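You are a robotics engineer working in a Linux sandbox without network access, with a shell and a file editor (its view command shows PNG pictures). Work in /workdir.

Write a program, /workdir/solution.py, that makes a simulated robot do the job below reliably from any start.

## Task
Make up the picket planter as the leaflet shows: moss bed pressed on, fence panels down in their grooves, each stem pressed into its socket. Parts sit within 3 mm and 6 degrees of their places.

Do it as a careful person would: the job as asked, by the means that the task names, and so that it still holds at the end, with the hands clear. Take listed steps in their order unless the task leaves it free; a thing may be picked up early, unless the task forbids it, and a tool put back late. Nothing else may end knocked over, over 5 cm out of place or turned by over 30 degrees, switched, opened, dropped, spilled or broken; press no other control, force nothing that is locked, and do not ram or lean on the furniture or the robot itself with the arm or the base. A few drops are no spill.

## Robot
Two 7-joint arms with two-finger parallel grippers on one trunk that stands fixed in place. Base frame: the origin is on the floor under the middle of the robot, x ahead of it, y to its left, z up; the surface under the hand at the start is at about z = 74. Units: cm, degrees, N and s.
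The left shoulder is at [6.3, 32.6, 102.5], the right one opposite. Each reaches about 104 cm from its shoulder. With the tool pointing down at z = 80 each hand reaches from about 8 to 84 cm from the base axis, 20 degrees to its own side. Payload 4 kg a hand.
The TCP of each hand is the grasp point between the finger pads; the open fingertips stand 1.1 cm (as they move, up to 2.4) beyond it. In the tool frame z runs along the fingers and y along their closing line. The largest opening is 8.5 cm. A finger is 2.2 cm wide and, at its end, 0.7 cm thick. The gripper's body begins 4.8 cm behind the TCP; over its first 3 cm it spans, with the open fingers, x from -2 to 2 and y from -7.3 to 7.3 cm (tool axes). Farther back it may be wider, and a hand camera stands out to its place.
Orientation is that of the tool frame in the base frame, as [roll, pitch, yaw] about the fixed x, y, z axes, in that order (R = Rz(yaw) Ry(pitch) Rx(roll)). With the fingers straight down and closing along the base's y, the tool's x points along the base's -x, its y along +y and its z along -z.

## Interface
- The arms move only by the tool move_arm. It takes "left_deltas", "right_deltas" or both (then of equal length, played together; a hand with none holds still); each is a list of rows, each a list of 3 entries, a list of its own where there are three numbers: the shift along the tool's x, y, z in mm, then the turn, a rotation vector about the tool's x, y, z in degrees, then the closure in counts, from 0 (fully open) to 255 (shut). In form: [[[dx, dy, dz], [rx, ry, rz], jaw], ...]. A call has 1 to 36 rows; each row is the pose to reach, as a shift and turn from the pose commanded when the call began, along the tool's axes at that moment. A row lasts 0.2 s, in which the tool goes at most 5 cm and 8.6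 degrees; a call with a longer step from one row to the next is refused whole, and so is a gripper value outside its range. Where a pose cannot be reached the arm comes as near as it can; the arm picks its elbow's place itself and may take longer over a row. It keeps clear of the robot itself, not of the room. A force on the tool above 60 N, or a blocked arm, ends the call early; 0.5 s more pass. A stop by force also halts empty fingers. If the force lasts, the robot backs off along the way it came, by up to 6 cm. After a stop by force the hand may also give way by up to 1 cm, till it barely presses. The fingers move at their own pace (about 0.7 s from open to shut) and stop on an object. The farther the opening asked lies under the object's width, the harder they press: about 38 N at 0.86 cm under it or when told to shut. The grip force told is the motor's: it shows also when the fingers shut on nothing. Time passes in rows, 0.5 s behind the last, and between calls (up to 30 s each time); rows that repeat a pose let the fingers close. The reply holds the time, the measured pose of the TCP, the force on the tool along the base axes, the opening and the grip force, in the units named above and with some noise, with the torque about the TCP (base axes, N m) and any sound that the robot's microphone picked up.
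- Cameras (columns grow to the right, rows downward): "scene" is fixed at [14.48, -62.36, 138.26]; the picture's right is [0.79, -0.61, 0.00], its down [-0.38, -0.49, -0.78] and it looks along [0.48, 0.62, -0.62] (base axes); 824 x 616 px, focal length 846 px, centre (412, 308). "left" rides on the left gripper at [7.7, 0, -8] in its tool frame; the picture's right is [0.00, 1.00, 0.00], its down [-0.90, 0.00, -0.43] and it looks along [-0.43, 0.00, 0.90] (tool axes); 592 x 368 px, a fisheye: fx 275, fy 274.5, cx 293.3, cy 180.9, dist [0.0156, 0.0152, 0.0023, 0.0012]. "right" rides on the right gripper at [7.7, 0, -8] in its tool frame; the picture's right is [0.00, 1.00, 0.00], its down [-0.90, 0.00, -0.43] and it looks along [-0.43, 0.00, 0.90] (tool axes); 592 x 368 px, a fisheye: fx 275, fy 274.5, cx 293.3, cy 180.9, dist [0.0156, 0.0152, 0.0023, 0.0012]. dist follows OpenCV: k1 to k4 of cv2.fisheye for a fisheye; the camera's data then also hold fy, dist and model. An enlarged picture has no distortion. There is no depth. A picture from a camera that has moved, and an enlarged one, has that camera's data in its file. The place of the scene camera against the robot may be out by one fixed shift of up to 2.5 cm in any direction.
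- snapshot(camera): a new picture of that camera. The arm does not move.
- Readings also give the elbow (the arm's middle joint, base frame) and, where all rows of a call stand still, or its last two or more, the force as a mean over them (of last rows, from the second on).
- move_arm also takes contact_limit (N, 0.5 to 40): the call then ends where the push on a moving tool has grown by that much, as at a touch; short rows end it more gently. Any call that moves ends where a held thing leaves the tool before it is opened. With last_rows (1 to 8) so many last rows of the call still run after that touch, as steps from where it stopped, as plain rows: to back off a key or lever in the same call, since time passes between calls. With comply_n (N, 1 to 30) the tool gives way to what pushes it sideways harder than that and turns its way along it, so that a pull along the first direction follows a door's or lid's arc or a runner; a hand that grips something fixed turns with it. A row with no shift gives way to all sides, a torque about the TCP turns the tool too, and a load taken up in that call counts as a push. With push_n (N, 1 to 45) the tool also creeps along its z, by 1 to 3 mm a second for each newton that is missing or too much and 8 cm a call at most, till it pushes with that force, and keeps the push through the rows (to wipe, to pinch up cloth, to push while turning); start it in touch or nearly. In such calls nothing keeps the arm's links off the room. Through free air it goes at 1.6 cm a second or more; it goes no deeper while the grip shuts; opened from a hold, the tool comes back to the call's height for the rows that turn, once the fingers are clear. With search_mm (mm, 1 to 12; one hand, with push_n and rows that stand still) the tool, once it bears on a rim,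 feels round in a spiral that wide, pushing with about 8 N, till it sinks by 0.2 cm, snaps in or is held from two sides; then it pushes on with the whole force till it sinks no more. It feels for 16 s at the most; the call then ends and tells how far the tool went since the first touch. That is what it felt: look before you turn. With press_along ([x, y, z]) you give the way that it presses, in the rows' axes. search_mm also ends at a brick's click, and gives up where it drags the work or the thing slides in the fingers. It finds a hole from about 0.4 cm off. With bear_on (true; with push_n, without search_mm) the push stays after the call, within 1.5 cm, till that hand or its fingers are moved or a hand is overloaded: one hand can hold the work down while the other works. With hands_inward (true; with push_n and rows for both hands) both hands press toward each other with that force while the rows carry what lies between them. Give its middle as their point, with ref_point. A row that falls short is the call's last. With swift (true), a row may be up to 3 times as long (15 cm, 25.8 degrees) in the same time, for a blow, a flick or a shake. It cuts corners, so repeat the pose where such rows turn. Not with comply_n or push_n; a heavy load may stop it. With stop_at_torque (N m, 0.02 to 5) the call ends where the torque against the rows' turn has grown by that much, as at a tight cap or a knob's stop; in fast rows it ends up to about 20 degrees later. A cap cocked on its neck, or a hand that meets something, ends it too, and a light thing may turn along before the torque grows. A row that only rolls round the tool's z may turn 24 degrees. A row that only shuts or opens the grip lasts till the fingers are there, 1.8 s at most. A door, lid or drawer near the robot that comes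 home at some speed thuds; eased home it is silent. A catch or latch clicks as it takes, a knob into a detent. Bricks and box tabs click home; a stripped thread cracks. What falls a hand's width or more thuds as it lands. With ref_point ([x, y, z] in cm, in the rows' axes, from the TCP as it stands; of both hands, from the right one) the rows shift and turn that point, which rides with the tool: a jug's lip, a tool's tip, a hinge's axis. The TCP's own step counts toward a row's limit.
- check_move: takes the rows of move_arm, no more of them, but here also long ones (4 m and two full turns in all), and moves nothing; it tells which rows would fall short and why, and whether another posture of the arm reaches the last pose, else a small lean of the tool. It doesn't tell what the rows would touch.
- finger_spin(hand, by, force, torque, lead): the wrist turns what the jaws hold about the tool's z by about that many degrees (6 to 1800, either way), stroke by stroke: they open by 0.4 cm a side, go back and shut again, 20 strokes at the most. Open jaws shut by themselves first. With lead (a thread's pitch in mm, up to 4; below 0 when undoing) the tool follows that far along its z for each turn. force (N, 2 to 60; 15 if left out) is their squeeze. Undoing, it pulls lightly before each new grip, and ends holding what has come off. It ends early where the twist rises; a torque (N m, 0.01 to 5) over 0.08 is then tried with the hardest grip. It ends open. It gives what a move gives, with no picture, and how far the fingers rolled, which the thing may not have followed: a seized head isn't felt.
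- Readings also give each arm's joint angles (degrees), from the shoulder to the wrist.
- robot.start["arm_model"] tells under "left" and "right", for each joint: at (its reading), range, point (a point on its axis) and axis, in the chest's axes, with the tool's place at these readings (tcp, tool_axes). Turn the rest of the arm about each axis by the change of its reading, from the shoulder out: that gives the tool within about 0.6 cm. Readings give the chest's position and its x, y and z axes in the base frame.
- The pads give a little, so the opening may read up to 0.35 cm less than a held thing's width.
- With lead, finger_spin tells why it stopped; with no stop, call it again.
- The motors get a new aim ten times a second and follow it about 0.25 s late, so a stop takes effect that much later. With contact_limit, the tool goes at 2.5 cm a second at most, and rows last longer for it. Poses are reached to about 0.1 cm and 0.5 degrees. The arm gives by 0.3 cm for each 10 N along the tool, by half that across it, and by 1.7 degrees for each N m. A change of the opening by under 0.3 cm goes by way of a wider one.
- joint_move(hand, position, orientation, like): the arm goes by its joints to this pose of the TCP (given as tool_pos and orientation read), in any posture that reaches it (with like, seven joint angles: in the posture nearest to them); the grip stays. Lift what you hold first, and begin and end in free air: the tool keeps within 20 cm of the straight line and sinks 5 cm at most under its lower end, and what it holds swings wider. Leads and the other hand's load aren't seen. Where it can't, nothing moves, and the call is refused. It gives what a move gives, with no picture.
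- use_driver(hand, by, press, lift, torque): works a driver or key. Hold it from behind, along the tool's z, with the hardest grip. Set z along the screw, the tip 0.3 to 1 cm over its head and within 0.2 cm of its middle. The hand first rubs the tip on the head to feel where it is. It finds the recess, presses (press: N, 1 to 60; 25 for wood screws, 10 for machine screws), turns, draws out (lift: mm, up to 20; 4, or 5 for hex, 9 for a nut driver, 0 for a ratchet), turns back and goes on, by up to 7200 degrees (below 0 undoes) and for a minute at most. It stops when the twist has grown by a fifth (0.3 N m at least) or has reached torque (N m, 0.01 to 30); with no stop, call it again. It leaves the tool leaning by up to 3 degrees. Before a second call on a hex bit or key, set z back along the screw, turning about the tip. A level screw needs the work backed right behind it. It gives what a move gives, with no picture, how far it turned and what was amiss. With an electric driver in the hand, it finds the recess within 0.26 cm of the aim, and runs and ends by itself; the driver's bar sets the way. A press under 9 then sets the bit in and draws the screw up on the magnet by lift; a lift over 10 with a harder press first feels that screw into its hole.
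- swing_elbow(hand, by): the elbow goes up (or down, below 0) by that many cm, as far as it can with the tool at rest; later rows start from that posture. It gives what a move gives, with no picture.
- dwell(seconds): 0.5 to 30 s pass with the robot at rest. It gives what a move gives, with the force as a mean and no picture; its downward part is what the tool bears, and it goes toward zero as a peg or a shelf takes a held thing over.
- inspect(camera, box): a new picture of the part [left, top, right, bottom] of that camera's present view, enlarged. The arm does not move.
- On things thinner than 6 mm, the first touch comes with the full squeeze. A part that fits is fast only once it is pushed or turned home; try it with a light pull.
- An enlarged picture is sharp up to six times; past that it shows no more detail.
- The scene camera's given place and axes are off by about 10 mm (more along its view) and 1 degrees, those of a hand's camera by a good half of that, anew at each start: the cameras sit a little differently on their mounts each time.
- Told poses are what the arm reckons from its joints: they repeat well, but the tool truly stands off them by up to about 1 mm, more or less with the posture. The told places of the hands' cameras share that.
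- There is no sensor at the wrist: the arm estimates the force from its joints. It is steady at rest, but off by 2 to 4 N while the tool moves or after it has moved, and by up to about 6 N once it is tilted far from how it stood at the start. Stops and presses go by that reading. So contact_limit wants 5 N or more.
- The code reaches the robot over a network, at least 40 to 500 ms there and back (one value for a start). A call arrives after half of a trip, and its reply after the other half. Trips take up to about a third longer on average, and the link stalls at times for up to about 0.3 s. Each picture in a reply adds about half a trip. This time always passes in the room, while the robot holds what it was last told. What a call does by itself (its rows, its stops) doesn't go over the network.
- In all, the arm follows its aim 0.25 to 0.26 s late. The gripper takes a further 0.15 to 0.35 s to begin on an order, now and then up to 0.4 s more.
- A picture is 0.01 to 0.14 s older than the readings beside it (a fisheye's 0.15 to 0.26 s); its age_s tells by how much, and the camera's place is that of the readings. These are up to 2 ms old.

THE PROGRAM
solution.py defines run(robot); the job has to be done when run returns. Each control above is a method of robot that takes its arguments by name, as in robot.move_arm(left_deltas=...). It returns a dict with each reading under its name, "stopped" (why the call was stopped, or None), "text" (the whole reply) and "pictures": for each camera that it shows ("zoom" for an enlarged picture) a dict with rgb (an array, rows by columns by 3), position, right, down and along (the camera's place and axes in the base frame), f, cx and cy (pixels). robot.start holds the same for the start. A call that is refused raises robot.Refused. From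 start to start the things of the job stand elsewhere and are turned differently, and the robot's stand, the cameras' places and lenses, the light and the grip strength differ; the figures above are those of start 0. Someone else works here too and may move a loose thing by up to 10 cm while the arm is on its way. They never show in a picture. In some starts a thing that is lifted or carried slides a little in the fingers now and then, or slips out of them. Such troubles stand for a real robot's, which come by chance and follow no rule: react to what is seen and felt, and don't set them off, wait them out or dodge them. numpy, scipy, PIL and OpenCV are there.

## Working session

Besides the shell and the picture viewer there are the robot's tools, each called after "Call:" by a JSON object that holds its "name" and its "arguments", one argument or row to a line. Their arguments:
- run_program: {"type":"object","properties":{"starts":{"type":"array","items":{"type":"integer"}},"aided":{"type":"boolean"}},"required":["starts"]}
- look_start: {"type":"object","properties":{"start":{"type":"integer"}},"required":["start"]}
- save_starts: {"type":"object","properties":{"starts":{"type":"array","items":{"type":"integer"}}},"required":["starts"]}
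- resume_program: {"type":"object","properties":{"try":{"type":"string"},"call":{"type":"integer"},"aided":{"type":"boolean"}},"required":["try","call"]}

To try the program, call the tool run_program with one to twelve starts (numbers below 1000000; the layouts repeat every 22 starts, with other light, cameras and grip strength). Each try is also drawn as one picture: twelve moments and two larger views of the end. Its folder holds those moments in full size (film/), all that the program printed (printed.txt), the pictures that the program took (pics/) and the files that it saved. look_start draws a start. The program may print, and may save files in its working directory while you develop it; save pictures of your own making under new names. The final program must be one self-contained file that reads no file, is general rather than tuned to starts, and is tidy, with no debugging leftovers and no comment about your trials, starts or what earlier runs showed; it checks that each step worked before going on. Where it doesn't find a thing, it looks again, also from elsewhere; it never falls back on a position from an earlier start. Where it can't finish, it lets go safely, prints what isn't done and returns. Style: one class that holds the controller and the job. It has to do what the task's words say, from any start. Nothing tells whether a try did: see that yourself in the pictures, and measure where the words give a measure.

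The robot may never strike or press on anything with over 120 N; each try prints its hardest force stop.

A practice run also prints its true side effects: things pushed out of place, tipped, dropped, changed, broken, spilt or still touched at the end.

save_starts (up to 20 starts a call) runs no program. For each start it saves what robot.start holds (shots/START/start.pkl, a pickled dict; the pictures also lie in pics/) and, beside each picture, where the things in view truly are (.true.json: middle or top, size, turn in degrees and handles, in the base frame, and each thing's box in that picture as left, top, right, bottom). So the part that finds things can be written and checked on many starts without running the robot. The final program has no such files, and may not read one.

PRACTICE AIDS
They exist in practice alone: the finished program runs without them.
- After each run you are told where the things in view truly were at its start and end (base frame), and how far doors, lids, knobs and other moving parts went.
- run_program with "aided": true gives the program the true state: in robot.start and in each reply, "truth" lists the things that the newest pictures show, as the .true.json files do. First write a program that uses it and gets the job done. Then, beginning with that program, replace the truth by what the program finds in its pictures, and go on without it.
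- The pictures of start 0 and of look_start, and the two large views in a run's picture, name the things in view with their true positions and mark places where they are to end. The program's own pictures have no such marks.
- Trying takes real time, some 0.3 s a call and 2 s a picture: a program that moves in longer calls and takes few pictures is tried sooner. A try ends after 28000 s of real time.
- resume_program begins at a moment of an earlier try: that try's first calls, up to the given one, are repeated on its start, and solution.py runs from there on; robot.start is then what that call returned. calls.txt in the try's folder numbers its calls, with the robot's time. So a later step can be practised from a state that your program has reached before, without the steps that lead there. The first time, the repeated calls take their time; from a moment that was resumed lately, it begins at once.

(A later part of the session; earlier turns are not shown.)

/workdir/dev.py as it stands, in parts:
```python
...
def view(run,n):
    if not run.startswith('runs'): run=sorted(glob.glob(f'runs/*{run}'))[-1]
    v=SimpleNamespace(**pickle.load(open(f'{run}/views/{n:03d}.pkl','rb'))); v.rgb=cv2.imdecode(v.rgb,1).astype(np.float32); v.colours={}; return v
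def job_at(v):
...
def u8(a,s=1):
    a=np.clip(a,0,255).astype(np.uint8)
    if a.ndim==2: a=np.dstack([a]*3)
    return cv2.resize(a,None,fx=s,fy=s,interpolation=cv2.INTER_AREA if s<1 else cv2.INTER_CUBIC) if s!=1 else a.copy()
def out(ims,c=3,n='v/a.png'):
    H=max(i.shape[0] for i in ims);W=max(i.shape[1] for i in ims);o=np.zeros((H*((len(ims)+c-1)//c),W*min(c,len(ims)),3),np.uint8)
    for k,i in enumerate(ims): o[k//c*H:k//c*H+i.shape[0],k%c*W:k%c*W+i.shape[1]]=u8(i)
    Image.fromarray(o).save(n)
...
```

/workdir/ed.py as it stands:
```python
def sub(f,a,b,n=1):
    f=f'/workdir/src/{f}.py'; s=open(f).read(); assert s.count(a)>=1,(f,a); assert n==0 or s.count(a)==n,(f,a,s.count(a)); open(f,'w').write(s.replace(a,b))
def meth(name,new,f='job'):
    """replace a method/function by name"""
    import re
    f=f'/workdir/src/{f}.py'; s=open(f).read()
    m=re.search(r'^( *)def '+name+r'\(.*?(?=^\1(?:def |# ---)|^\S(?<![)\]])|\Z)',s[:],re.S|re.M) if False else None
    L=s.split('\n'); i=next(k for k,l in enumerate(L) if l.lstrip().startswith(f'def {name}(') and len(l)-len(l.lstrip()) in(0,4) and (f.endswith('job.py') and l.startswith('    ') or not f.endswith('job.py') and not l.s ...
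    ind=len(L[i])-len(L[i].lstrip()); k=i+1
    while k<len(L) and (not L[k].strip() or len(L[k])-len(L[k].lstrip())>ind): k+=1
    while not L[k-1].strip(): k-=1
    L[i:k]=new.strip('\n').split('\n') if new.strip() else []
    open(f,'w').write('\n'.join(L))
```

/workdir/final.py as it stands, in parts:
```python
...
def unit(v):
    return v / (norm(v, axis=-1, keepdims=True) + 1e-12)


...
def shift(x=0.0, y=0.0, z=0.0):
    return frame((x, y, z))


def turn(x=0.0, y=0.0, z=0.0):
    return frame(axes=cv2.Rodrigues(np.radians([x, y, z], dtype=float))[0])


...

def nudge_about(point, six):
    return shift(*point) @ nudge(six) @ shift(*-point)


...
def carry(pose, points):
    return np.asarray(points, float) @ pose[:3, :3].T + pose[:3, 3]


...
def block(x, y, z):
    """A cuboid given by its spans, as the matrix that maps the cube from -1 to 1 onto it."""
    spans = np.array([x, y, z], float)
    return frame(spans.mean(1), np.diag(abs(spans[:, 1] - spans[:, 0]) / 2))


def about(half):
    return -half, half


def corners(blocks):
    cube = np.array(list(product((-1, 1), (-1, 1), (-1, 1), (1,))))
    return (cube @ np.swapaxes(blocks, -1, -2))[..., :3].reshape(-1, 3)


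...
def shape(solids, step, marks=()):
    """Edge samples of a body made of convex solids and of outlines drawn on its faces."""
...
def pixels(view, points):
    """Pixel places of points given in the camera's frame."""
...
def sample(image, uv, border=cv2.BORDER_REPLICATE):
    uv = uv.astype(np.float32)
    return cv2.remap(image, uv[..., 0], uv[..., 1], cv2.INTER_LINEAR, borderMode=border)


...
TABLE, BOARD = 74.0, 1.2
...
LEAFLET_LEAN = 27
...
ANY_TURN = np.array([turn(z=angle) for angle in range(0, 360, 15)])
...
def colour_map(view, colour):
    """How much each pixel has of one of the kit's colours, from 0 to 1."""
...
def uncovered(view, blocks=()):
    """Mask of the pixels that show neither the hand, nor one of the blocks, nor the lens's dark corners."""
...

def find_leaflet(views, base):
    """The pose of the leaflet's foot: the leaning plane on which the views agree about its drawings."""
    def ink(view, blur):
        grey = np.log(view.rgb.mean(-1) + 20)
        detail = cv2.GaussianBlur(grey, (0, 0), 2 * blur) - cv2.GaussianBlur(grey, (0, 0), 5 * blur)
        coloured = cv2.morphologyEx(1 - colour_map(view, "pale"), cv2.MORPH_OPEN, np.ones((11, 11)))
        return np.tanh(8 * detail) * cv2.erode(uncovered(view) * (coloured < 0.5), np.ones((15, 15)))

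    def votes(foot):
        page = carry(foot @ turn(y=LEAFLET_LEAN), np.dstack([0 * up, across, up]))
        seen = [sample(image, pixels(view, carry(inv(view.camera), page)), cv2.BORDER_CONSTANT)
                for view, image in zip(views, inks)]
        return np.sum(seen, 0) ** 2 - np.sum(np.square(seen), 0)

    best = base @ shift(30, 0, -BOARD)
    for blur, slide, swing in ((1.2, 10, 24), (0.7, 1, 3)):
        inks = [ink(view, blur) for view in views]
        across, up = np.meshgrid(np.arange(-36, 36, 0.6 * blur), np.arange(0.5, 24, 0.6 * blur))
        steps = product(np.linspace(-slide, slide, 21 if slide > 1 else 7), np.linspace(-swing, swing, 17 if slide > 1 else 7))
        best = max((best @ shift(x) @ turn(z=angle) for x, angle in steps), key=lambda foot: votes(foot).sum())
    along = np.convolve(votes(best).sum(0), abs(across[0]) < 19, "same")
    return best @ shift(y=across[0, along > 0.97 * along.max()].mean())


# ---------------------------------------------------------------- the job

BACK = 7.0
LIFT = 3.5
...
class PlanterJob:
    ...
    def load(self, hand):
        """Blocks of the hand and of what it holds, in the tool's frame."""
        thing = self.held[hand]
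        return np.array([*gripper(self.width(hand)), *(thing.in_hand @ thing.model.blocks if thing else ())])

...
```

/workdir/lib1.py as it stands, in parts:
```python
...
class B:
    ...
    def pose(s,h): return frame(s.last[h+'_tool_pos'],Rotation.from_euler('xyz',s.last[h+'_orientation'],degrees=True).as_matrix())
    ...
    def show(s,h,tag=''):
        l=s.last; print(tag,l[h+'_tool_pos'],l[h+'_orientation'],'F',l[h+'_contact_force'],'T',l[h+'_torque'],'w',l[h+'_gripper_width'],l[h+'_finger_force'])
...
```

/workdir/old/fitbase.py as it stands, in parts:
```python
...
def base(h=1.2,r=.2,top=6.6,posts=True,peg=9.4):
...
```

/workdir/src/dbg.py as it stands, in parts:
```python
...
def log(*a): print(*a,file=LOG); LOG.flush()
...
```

View /workdir/v/a.png

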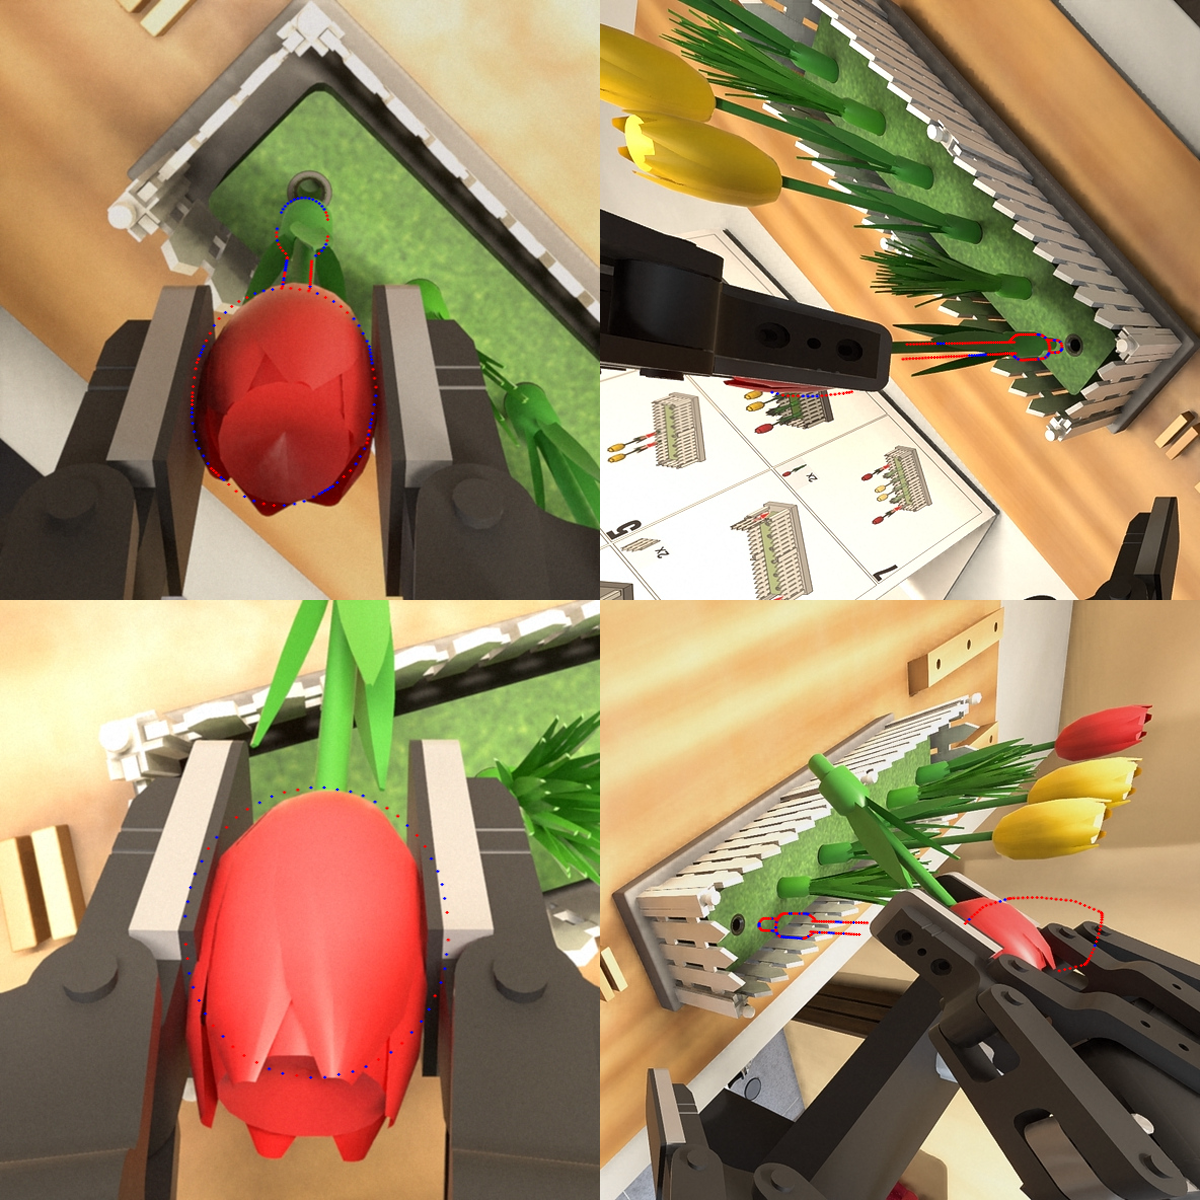

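View /workdir/v/b.png

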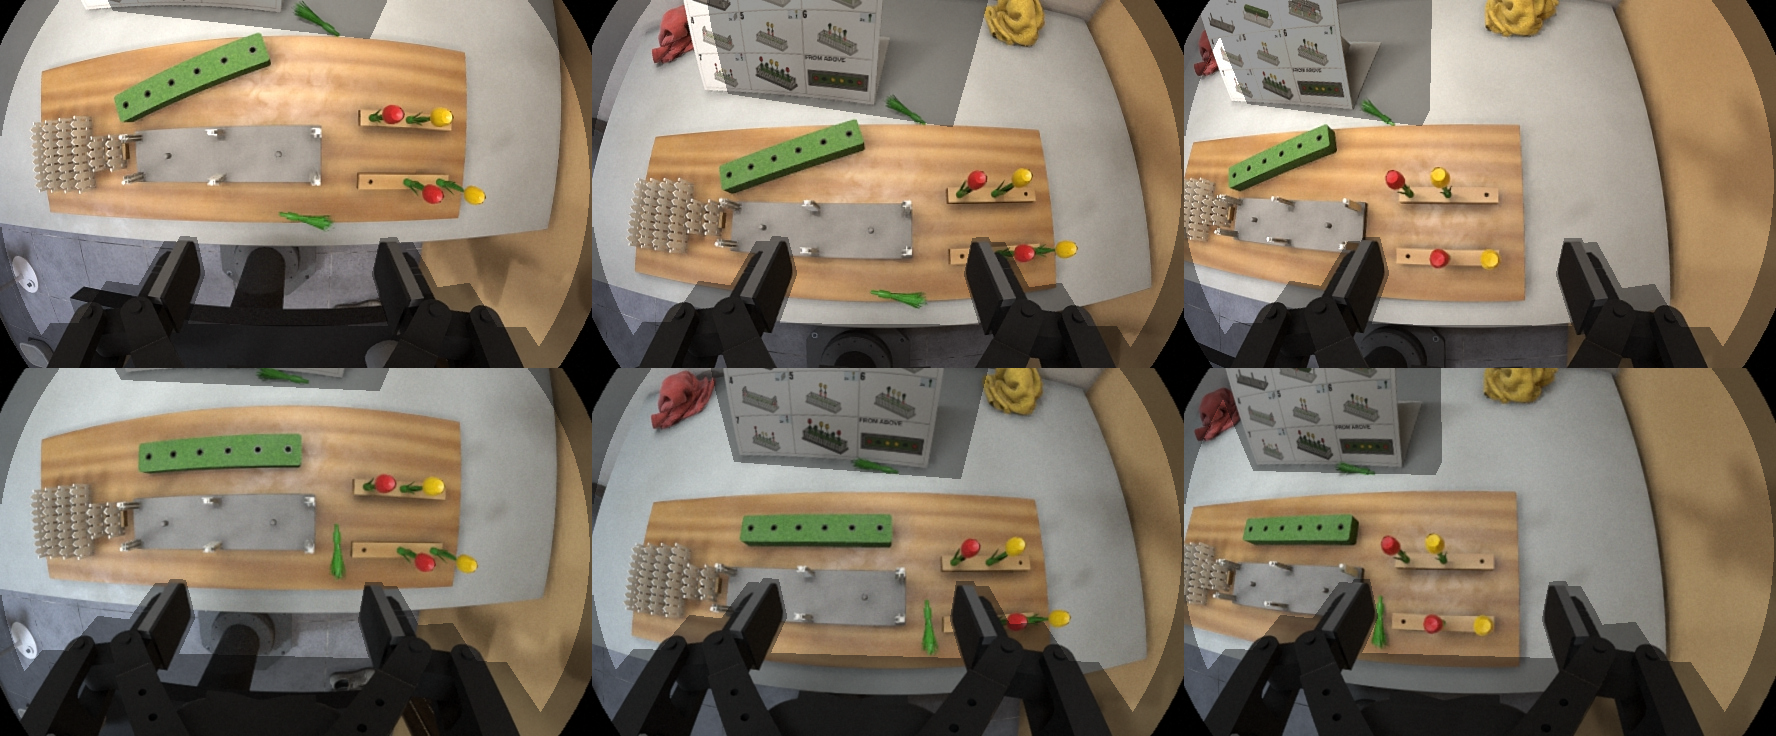

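```bash
cd /workdir && cat > t.py <<'E'
import re,glob,numpy as np
for f in sorted(glob.glob('runs/01[56]*/log.txt')):
    L=open(f).read().split('\n'); kind=''
    for i,l in enumerate(L):
        if l.startswith('=='): kind=l[3:14]
        m=re.search(r'meas (\[.*?\]) (\[.*?\]) grip \[(.*?)\]',l)
        if m and 'start68' not in f:
            g=np.array(m[3].split(),float)
            if abs(g[[0,2]]).max()>.3 or abs(g[4])>2.5: print(f[5:16],kind,m[1],m[2][:10],g,L[i+1][L[i+1].find('true'):])
E
python t.py | cut -c1-190; sed -n 44,47p runs/016_start74/log.txt; grep -n "^7[6-9]\|^8[0-2]" runs/016_start74/calls.txt | cut -c1-200; grep -n "^7[2-5]" runs/016_start63/calls.txt | cut -c1-200;  grep -n "^11[89]\|^12[01]" runs/016_start64/calls.txt | cut -c1-200
```

```text
015_start48 moss bed ca [20, 21] [0.79 0.89 [ 0.28 -0.05 -0.36 -0.01 -0.23  0.06] true d=[ 0.06  0.12 -0.26] yaw 91.0 tilt 1
015_start48 long panel  [55, 56] [0.85 0.74 [-0.04  0.01  0.64  0.02  1.    0.18] true d=[-0.08  0.05  0.83] yaw -90.0 tilt 1
015_start48 long panel  [57, 58] [0.86 0.75 [ 0.08 -0.04 -0.44 -0.06 -0.84 -0.3 ] true d=[ 0.06 -0.1  -0.21] yaw 90.0 tilt 1
015_start54 red tulip c [102, 103] [0.69  nan [ 0.17 -0.01 -0.37  0.08  0.3   0.01] 3
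015_start54 red tulip c [104, 105] [0.75 0.33 [  0.2   -0.05   0.11  -1.23 -12.62  -0.48] true d=[ 0.81  0.08 -0.13] yaw -89.0 tilt 0
015_start54 red tulip c [106, 107] [0.78 0.16 [ 0.11 -0.03 -0.33  0.03  3.83 -0.08] 7
015_start54 red tulip c [108, 109] [0.72 0.17 [-0.44  0.07 -0.    0.76  6.06  0.68] 9
015_start56 long panel  [31, 32] [0.69 0.9  [ 0.    0.02 -0.47 -0.01  0.35 -0.17] true d=[ 0.05 -0.01 -0.24] yaw -90.0 tilt 0
015_start56 long panel  [51, 52] [0.88 0.75 [ 0.16 -0.02  0.38  0.   -0.72  0.16] true d=[-0.06 -0.1   0.25] yaw 90.0 tilt 1
015_start56 grass tuft  [102, 103] [0.7  0.52 [ 0.73  0.05 -0.07 -0.56 -9.05 -0.43] true d=[ 0.63 -0.02  0.13] yaw 89.0 tilt 0
015_start56 grass tuft  [104, 105] [0.94 0.6  [-0.55 -0.    0.32 -0.63  0.19  0.29] true d=[-0.11 -0.05  0.09] yaw 88.0 tilt 6
015_start62 long panel  [32, 33] [0.69 0.85 [ 0.12  0.01  0.46  0.   -0.99  0.29] true d=[-0.07  0.03  0.27] yaw -90.0 tilt 0
016_start63 long panel  [44, 45] [0.86 0.84 [-0.01  0.01  0.67  0.02  0.73 -0.31] true d=[ 0.04 -0.04 -0.09] yaw -90.0 tilt 1
016_start64 long panel  [41, 42] [0.99 0.82 [-0.02  0.    0.54  0.    0.08  0.05] true d=[ 0.03  0.16 -0.15] yaw -90.0 tilt 0
016_start65 moss bed ca [20, 21] [0.96 0.92 [ 0.31  0.01 -0.18 -0.04  0.03 -0.25] true d=[-0.04  0.01 -0.1 ] yaw -89.0 tilt 1
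016_start67 long panel  [23, 24] [0.93 0.88 [-0.03 -0.08  0.48  0.04  0.28  0.22] true d=[-0.06  0.03 -0.13] yaw -90.0 tilt 0
016_start72 moss bed ca [20, 21] [0.76 0.71 [ 0.34 -0.03 -0.14 -0.    0.72  0.22] true d=[ 0.04  0.03 -0.23] yaw -90.0 tilt 0
016_start73 long panel  [33, 34] [0.92 0.84 [ 0.08 -0.03  0.51 -0.03 -0.19 -0.36] true d=[ 0.11  0.07 -0.24] yaw 90.0 tilt 0
       off [0.11 0.03 6.75] [ 0.33  0.2  -0.05] true d=[-0.02 -0.01 -0.08] yaw 90.0 tilt 1
   #80 move_arm stopped in row 10 (left hand): the force on the tool changed by as much as was asked; the commanded pose now lies on the row's line, as far along as the tool got ['heard: snap', "stopped in row 10 (left hand): the force on the tool changed by as much as was asked; the commanded pose now lies on the row's line, as far along as the tool got"]
!!  RuntimeError('the moss bed slipped out of the fingers') call 80 view 21
   scan ['green'] 0.19 [ 34.9 -39.7  75.2]
76:76 166.4 s move_arm
77:77 166.6 s inspect
78:78 166.8 s inspect
79:79 169.7 s move_arm
80:80 172.4 s move_arm
81:81 176.6 s move_arm
82:82 177.6 s joint_move
72:72 162.5 s move_arm
73:73 164.5 s move_arm
74:74 167.0 s move_arm
75:75 171.8 s move_arm
118:118 263.6 s move_arm
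119:119 265.6 s move_arm
120:120 268.3 s move_arm
121:121 271.4 s move_arm
```

```bash
cd /workdir && cat > t.py <<'E'
import re,glob,numpy as np
# first measure for tulips & tufts: shares and error
for f in sorted(glob.glob('runs/016*/log.txt')):
    L=open(f).read().split('\n'); kind=''; o=[]
    for i,l in enumerate(L):
        if l.startswith('=='): kind=l[3:6]
        m=re.search(r'meas (\[.*?\]) \[(.*?)\] grip \[(.*?)\]',l)
        if m and kind in('yel','red','gra'):
            s=np.array(m[2].split(),float); g=np.array(m[3].split(),float); o.append(f"{kind[0]}{s[0]*10:.0f}/{s[1]*10:.0f}:{g[4]:.0f}")
    print(f[9:16],' '.join(o[:14]), '| 2nd presses', sum('contact_limit\': 22' in l for l in L))
E
python t.py; tail -32 runs/016_start66/log.txt | cut -c1-170
```

```text
start63 y6/6:0 y9/6:-0 g8/8:2 | 2nd presses 0
start64  | 2nd presses 0
start65 y8/6:-0 y9/7:-0 g8/7:1 g9/7:-0 r8/6:0 r8/6:0 | 2nd presses 1
start66 y7/5:-0 y9/6:-1 g9/8:0 g8/7:-2 r8/6:-0 r8/7:-1 | 2nd presses 0
start67 y8/6:-0 y9/7:-1 g8/8:1 g9/7:-1 r7/6:0 r8/7:-0 | 2nd presses 0
start68 y7/6:-0 y8/5:0 g9/7:1 g9/6:-2 r8/6:0 r8/4:-10 r8/3:-4 r9/3:-0 r6/5:-7 r7/3:1 r6/4:-1 r6/4:-0 r7/4:-0 r7/3:0 | 2nd presses 2
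start69 y8/6:-0 y9/6:-0 g9/6:-1 | 2nd presses 0
start70 y7/5:-0 y9/6:-0 g9/7:-1 g9/6:-1 r7/6:0 r8/7:-0 | 2nd presses 0
start71 y8/6:-0 y9/7:-1 g9/5:1 g9/7:-1 r8/5:0 r8/7:0 | 2nd presses 0
start72 y7/6:0 y9/7:-0 g8/5:-2 g8/6:-2 r8/7:0 r8/7:-0 | 2nd presses 0
start73 y7/6:-0 y8/7:-0 g8/6:-2 g8/6:-1 r8/8:-0 r8/6:0 | 2nd presses 0
start74  | 2nd presses 0
   #368 move r True {'step': 0.07, 'contact_limit': 13} left [-0.07 -0.08 -0.61] 0.3 F [-1.1, -0.9, 10.0] w 2.62 
  pressed right [  0.   -11.75   3.6 ] z [ 0.01  0.   -1.  ] heard: snap
== red tulip call 371 t=900.3 cpu 89
  pick right merit 74.0 w 2.52 cost 0.0 z [ 0. -0. -1.] x [1. 0. 0.] call 374
  fit [77] r [0.81] moved [0.2  0.63] red tulip [ 47.49 -31.    81.7 ] yaw 0.6 tilt 0.0 true d=[ 0.01  0.   -0.  ] yaw -90.0 tilt 0 0.1s
   shut 2.62 [-1.3, 0.6, -0.4]
  got 2.62
  aim l [0.22 0.83 0.5 ] 22 side 0.97 hidden 0.0
  meas [78, 79] [0.83 0.71 0.86 0.92 0.89 0.61] grip [ 0.11  0.02 -0.08 -0.42 -0.59 -0.06] base [ 0.01  0.02 -0.03] w [-0.1  -0.02  0.05] 1.8s
       off [-0.16 -0.16  2.9 ] [-0.63  0.88  0.16] true d=[-0.05  0.02 -0.13] yaw -91.0 tilt 1
   #387 move_arm None ['heard: snap']
   #387 move r True {'step': 0.07, 'contact_limit': 13} left [-0.1  -0.02 -0.61] 0.3 F [-1.1, -1.0, 10.1] w 2.62 
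  pressed right [-0.   11.75  3.6 ] z [ 0.02  0.01 -1.  ] heard: snap
  aim l [-0.52  0.52  0.68] 28 side 0.97 hidden 0.54
  aim l [0.63 0.36 0.68] 28 side 0.99 hidden 0.52
  fit [80, 81] l [0.93 0.98] moved [0.09 0.74] moss bed [52.14  0.01 78.64] yaw 0.0 tilt 0.7 true d=[-0.14 -0.01 -0.14] yaw -90.0 tilt 0 0.1s
  fit [80, 81] l [0.67 0.68] moved [0.12 0.24] red tulip [52.11 11.74 85.18] yaw -0.1 tilt 0.2 true d=[-0.11  0.06 -0.08] yaw -91.0 tilt 0 0.1s
  fit [80, 81] l [0.57 0.69] moved [0.13 0.25] yellow tulip [52.14  2.35 85.8 ] yaw 90.1 tilt 0.2 true d=[-0.14  0.05 -0.1 ] yaw -89.0 tilt 0 0.1s
  fit [80, 81] l [0.71 0.83] moved [0.18 2.06] grass tuft [52.05  6.97 83.84] yaw 89.7 tilt 2.0 true d=[-0.05  0.03 -0.04] yaw 2.0 tilt 0 0.1s
  fit [80, 81] l [0.78 0.77] moved [0.08 0.32] long panel [55.68  7.64 79.92] yaw -90.0 tilt 0.3 true d=[-0.08  0.06 -0.22] yaw -90.0 tilt 0 0.2s
  fit [80, 81] l [0.81 0.84] moved [0.12 0.28] long panel [48.53  7.55 79.93] yaw -89.7 tilt 0.2 true d=[-0.13  0.05 -0.23] yaw -90.0 tilt 0 0.1s
  fit [80, 81] l [0.76 0.82] moved [0.12 0.69] short panel [52.12 15.16 79.93] yaw -179.6 tilt 0.6 true d=[-0.12  0.04 -0.23] yaw 0.0 tilt 0 0.1s
  aim r [-0.52 -0.52  0.68] 28 side 0.97 hidden 0.54
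  aim r [ 0.64 -0.37  0.68] 27 side 0.99 hidden 0.52
  fit [82, 83] r [0.87 0.96] moved [0.04 0.72] moss bed [52.06 -0.01 78.65] yaw 0.2 tilt 0.7 true d=[-0.06  0.01 -0.15] yaw -90.0 tilt 0 0.1s
  fit [82, 83] r [0.64 0.61] moved [0.11 0.63] red tulip [ 52.05 -11.77  85.13] yaw -0.4 tilt 0.5 true d=[-0.05  0.07 -0.03] yaw -88.0 tilt 0 0.1s
  fit [82, 83] r [0.57 0.69] moved [0.06 0.45] yellow tulip [52.09 -2.39 85.8 ] yaw -0.4 tilt 0.2 true d=[-0.09  0.09 -0.1 ] yaw -90.0 tilt 0 0.1s
  fit [82, 83] r [0.62 0.83] moved [0.08 0.54] grass tuft [52.11 -7.06 83.81] yaw -90.0 tilt 0.5 true d=[-0.11  0.06 -0.01] yaw -108.0 tilt 0 0.1s
  fit [82, 83] r [0.85 0.78] moved [0.06 0.1 ] long panel [55.68 -7.6  79.92] yaw -90.0 tilt 0.1 true d=[-0.08  0.   -0.22] yaw -90.0 tilt 0 0.2s
  fit [82, 83] r [0.81 0.76] moved [0.06 0.31] long panel [48.48 -7.56 79.9 ] yaw -90.2 tilt 0.2 true d=[-0.08 -0.04 -0.2 ] yaw -90.0 tilt 0 0.2s
  fit [82, 83] r [0.8  0.66] moved [0.58 2.02] short panel [ 52.36 -15.12  79.54] yaw -0.5 tilt 1.9 true d=[-0.36 -0.08  0.16] yaw 0.0 tilt 0 0.1s
end calls 405 views 83 t 980.2 cpu 96.691795089
```

```bash
cd /workdir && cat > t.py <<'E'
from dev import *
ims=[]
for r,n0 in (('015_start48',35),('015_start51',25),('016_start64',28)):
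    v=view(r,n0+9); T=[t for t in v.state['truth'] if 'panel' in t['name']]
    T={tuple(t['centre']):t for n in range(n0,n0+10) for t in view(r,n).state['truth'] if 'panel' in t['name']}
    for t in T.values():
        if t['tilt']>2: print(r,t)
    c=np.array([t['centre'] for t in T.values() if t['tilt']>10][0])
    for n in (0,1,2,3,4):
        v=view(r,n0+n); u=pixels(v,carry(inv(v.camera),c)).astype(int)
        im=cv2.copyMakeBorder(v.rgb,100,100,100,100,0)[u[1]+10:u[1]+190,u[0]+10:u[0]+190]; ims.append(u8(im,2))
out(ims,5)
E
python t.py
```

```text
015_start48 {'name': 'long fence panel', 'centre': [52.9, 29.2, 78.4], 'size': [14.3, 0.3, 5.8], 'yaw': 0.0, 'tilt': 50, 'foot_top_z': [76.4, 80.3]}
015_start48 {'name': 'long fence panel', 'centre': [53.0, 26.9, 78.1], 'size': [14.3, 0.3, 5.8], 'yaw': 0.0, 'tilt': 5, 'foot_top_z': [75.2, 81.0]}
015_start51 {'name': 'long fence panel', 'centre': [44.1, 14.5, 77.6], 'size': [14.3, 0.3, 5.8], 'yaw': 0.0, 'tilt': 34, 'foot_top_z': [75.2, 80.1]}
015_start51 {'name': 'long fence panel', 'centre': [43.0, 12.7, 78.1], 'size': [14.3, 0.3, 5.8], 'yaw': 0.0, 'tilt': 5, 'foot_top_z': [75.2, 81.0]}
016_start64 {'name': 'long fence panel', 'centre': [48.0, 14.8, 78.0], 'size': [14.3, 0.3, 5.8], 'yaw': -11.0, 'tilt': 13, 'foot_top_z': [75.2, 80.9]}
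016_start64 {'name': 'short fence panel', 'centre': [48.0, 13.5, 78.1], 'size': [6.3, 0.3, 5.8], 'yaw': 0.0, 'tilt': 5, 'foot_top_z': [75.2, 81.0]}
```

View /workdir/v/a.png

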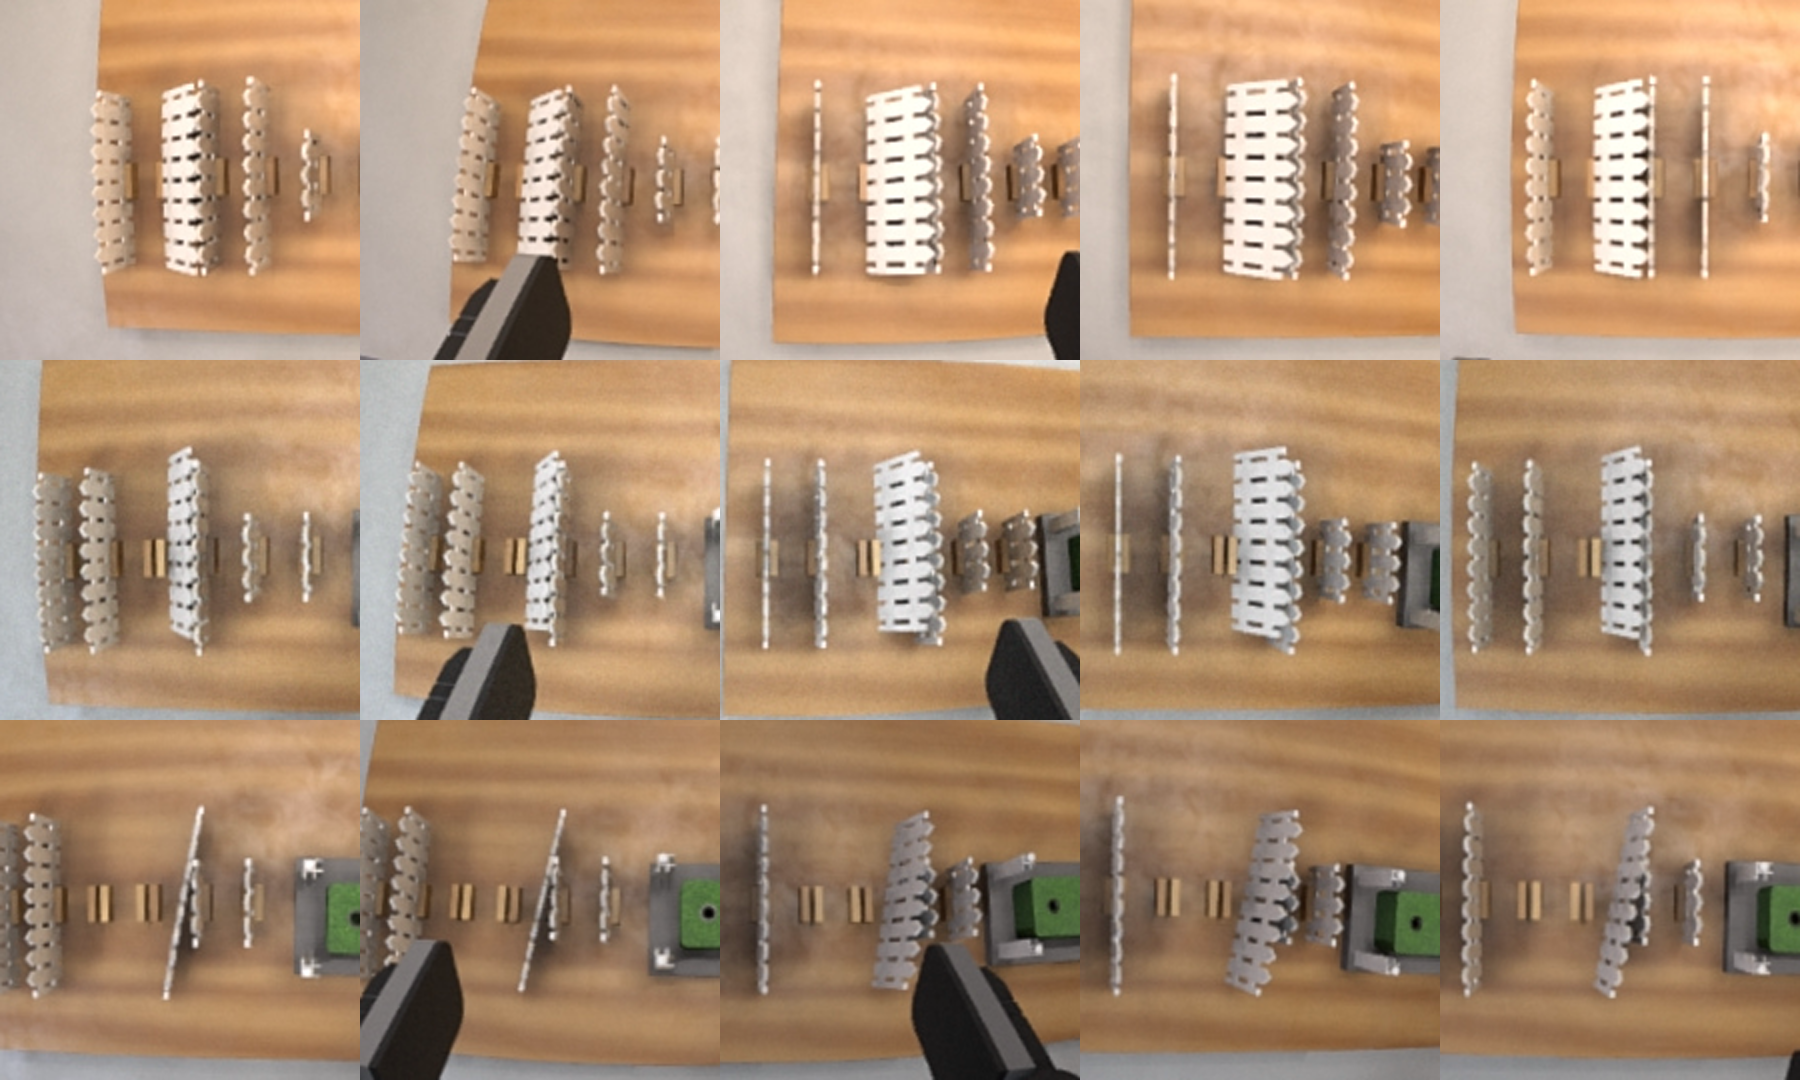

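```bash
cd /workdir && cat > t.py <<'E'
from dev import *
for r in sorted(glob.glob('runs/01[456]*')):
    if not os.path.exists(r+'/views/017.pkl'): continue
    j=job_at(view(r,17)); T=[t for n in range(7,17) for t in (pickle.load(open(f'{r}/views/{n:03d}.pkl','rb'))['state']['truth'] or []) if 'leaflet' in t['name']]
    if not T: print(r,'none'); continue
    t=T[0]; F=j.fixtures[0]@inv(block((-0.5,5),about(25),(0,31)))@turn(y=-27)
    print(r[5:],carry(inv(F),t['centre']),round(t['yaw']+90-np.degrees(np.arctan2(F[1,0],F[0,0])),1),t['size'],(F[:2,3]-j.base.pose[:2,3]))
E
python t.py
```

```text
runs/014_start1 none
014_start13 [ 9.36  2.46 13.3 ] 0.0 [42.0, 19.3, 26.5] [23.8  6.6]
014_start2 [ 9.72  1.41 13.3 ] -0.0 [42.0, 19.3, 26.5] [23.54 -9.96]
runs/014_start8 none
runs/015_start47 none
runs/015_start48 none
runs/015_start50 none
runs/015_start51 none
runs/015_start53 none
runs/015_start54 none
runs/015_start56 none
runs/015_start58 none
runs/015_start62 none
runs/016_start63 none
runs/016_start64 none
runs/016_start65 none
runs/016_start66 none
runs/016_start67 none
runs/016_start68 none
runs/016_start69 none
runs/016_start70 none
runs/016_start71 none
runs/016_start72 none
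runs/016_start73 none
runs/016_start74 none
```

```bash
cd /workdir && cat > t.py <<'E'
from dev import *
ims=[]
for r in sorted(glob.glob('runs/016*')):
    j=job_at(view(r,17)); F=j.fixtures[0]@inv(block((-0.5,5),about(25),(0,31)))
    a,u=np.meshgrid(np.arange(30,-30,-.12),np.arange(32,-3,-.12)); P=carry(F,np.dstack([0*u,a,u]))
    S=W=0
    for n in (8,9,13,14,11,16):
        v=view(r,n); uv=pixels(v,carry(inv(v.camera),P)); m=sample(uncovered(v),uv,cv2.BORDER_CONSTANT)[...,None]; S=S+m*sample(v.rgb,uv); W=W+m
    im=u8(S/(W+1e-3))
    for y in(21,-21): cv2.line(im,(int((30-y)/.12),0),(int((30-y)/.12),400),(255,0,0))
    cv2.line(im,(0,int(32/.12)),(600,int(32/.12)),(255,0,0)); ims.append(im)
out(ims,3)
E
python t.py
```

```text
(no output)
```

View /workdir/v/a.png

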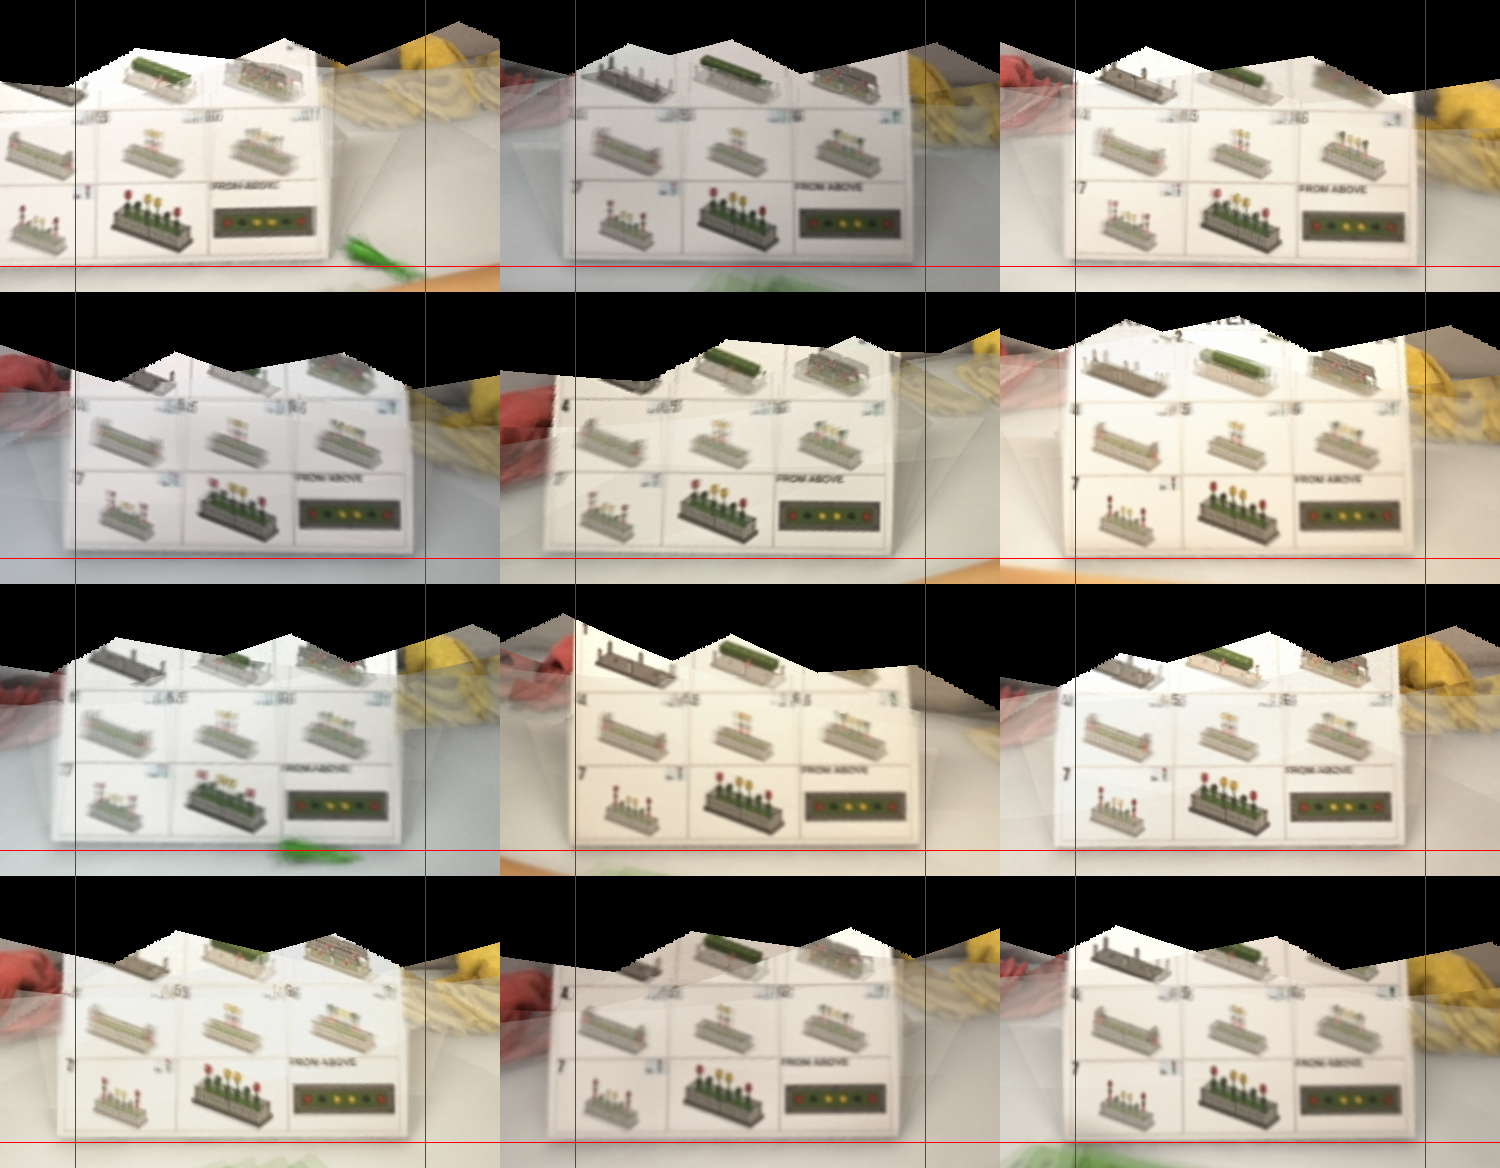

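```bash
cd /workdir && cat > e4.py <<'E'
from ed import *
sub('geo','''def nudge_about(point, six):''','''def nudges(sixes):
    poses = np.tile(np.eye(4), (len(sixes), 1, 1))
    poses[:, :3, :3], poses[:, :3, 3] = Rotation.from_rotvec(sixes[:, 3:], degrees=True).as_matrix(), sixes[:, :3]
    return poses


def nudge_about(point, six):''')
meth('uncovered','''
def silhouette(view, blocks):
    """Mask of the pixels in which the blocks show."""
    mask = np.zeros(view.rgb.shape[:2], np.float32)
    for solid in blocks:
        points = corners(inv(view.camera) @ solid)
        points = np.linspace(points[:, None], points, 7).reshape(-1, 3)
        points = points[unit(points)[:, 2] > 0.2]
        if len(points) > 2:
            cv2.fillConvexPoly(mask, cv2.convexHull(pixels(view, points).round().astype(np.int32)), 1)
    return mask


def uncovered(view, blocks=()):
    """Mask of the pixels that show neither the hand, nor one of the blocks, nor the lens's dark corners."""
    rows, columns = np.indices(view.rgb.shape[:2])
    lit = (np.hypot(rows - view.cy, columns - view.cx) < 1.08 * view.f) | (view.dist is None)
    return cv2.erode(lit * (1 - silhouette(view, [*view.fingers, *blocks])), np.ones((3, 3)))


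def backing(views, masks, model):
    """A function that tells, for poses of a part, how much of it shows in its colours, less how much in others."""
    sizes = np.ptp(corners(model.blocks), axis=0)
    faces = unit(1 / sizes)
    paint = [(points[np.linspace(0, len(points) - 1, 120 // len(model.paint)).astype(int)].astype(np.float32),
              [(2 * colour_map(view, colour) - 1) * mask for view, mask in zip(views, masks)])
             for colour, points in model.paint.items()]

    def merits(poses):
        total = 0
        for number, view in enumerate(views):
            seen = (inv(view.camera) @ poses).astype(np.float32)
            area = abs(unit(seen[:, None, :3, 3]) @ seen[:, :3, :3])[:, 0] @ faces if model.turns is not ANY_TURN else 1
            for points, votes in paint:
                uv = pixels(view, points @ np.swapaxes(seen[:, :3, :3], 1, 2) + seen[:, None, :3, 3])
                total = total + area * sample(votes[number], uv, cv2.BORDER_CONSTANT).mean(1)
        return total / len(views) / len(paint)

    return merits


def evolve(merits, poses, spread, chance):
    """Improve the best of many poses by chance steps that get ever smaller: the winner and its merit."""
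    values = merits(poses)
    for scale, count in zip(np.geomspace(1, 0.08, 20), np.geomspace(200, 15, 20).astype(int)):
        steps = scale * np.array(spread) * chance.standard_normal((count, 12, 6)) * (np.arange(12) > 0)[:, None]
        broods = poses[np.argsort(-values)[:count], None] @ nudges(steps.reshape(-1, 6)).reshape(count, 12, 4, 4)
        values = merits(broods.reshape(-1, 4, 4)).reshape(count, 12)
        poses, values = broods[range(count), values.argmax(1)], values.max(1)
    return poses[values.argmax()], values.max()
''','find')
meth('find_leaflet','''
def find_leaflet(views, base):
    """The pose of the leaflet's page: the leaning plane on which the views agree about its drawings."""
    def ink(view, blur):
        grey = np.log(view.rgb.mean(-1) + 20)
        detail = cv2.GaussianBlur(grey, (0, 0), 2 * blur) - cv2.GaussianBlur(grey, (0, 0), 5 * blur)
        coloured = cv2.morphologyEx(1 - colour_map(view, "pale"), cv2.MORPH_OPEN, np.ones((11, 11)))
        return np.tanh(8 * detail) * cv2.erode(uncovered(view) * (coloured < 0.5), np.ones((15, 15)))

    def on_page(foot, images):
        page = carry(foot @ turn(y=LEAFLET_LEAN), np.dstack([0 * up, across, up]))
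        return np.array([sample(image, pixels(view, carry(inv(view.camera), page)), cv2.BORDER_CONSTANT)
                         for view, image in zip(views, images)])

    def agreement(foot):
        seen = on_page(foot, inks)
        return np.sum(seen.sum(0) ** 2) - np.sum(seen ** 2)

    best = base @ shift(30, 0, -BOARD)
    for blur, slides, swings in ((1.2, range(-10, 11), range(-24, 25, 3)), (0.7, np.linspace(-1, 1, 7), range(-3, 4))):
        inks = [ink(view, blur) for view in views]
        across, up = np.meshgrid(np.arange(-40, 40, 0.6 * blur), np.arange(0.5, 24, 0.6 * blur))
        best = max((best @ shift(x) @ turn(z=angle) for x, angle in product(slides, swings)), key=agreement)
    dark = on_page(best, [np.maximum(-image, 0) for image in inks]).sum(0)[abs(up[:, 0] - 5.2) < 1.7].sum(0)
    plan_view = across[0, np.convolve(np.sqrt(dark), np.ones(29), "same").argmax()]
    return best @ turn(y=LEAFLET_LEAN) @ shift(y=plan_view + 13.2)
''','find')
E
python e4.py
cat > t.py <<'E'
from dev import *
ims=[]; LF={}
for r in sorted(glob.glob('runs/01[456]*')):
    if not os.path.exists(r+'/views/017.pkl'): continue
    j=job_at(view(r,17)); V=[view(r,n) for n in range(7,17)]; F=find_leaflet(V,j.base.pose); LF.setdefault(int(r.split('start')[1])%22,[]).append(F)
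    a,u=np.meshgrid(np.arange(30,-30,-.2),np.arange(22,-3,-.2)); P=carry(F,np.dstack([0*u,a,u]))
    S=W=0
    for n in (8,9,13,14,11,16):
        v=V[n-7]; uv=pixels(v,carry(inv(v.camera),P)); m=sample(uncovered(v),uv,cv2.BORDER_CONSTANT)[...,None]; S=S+m*sample(v.rgb,uv); W=W+m
    im=u8(S/(W+1e-3))
    for y in(21,-21): cv2.line(im,(int((30-y)/.2),0),(int((30-y)/.2),400),(255,0,0))
    cv2.line(im,(0,int(22/.2)),(600,int(22/.2)),(255,0,0)); ims.append(im)
out(ims,5); pickle.dump(LF,open('LF.pkl','wb'))
for k in sorted(LF): print(k,[F[:2,3].round(1).tolist() for F in LF[k]])
E
python t.py
```

```text
0 [[80.8, -0.3]]
1 [[80.7, 7.8], [80.6, 7.6]]
2 [[80.7, -8.7], [80.6, -8.6]]
3 [[85.1, -10.2], [85.2, -10.0]]
4 [[81.1, -0.7], [80.7, -0.4]]
5 [[79.8, -13.3]]
6 [[70.4, -7.1], [70.3, -7.3]]
7 [[71.0, -6.7], [71.1, -6.7]]
8 [[70.0, -16.7], [70.6, -17.2]]
9 [[81.9, -18.5]]
10 [[76.2, 6.7]]
12 [[85.0, -7.5]]
13 [[65.8, -1.2]]
14 [[90.8, -4.8]]
18 [[82.5, -13.4]]
19 [[80.0, 10.9]]
20 [[71.4, -17.6]]
21 [[80.4, -4.4]]
```

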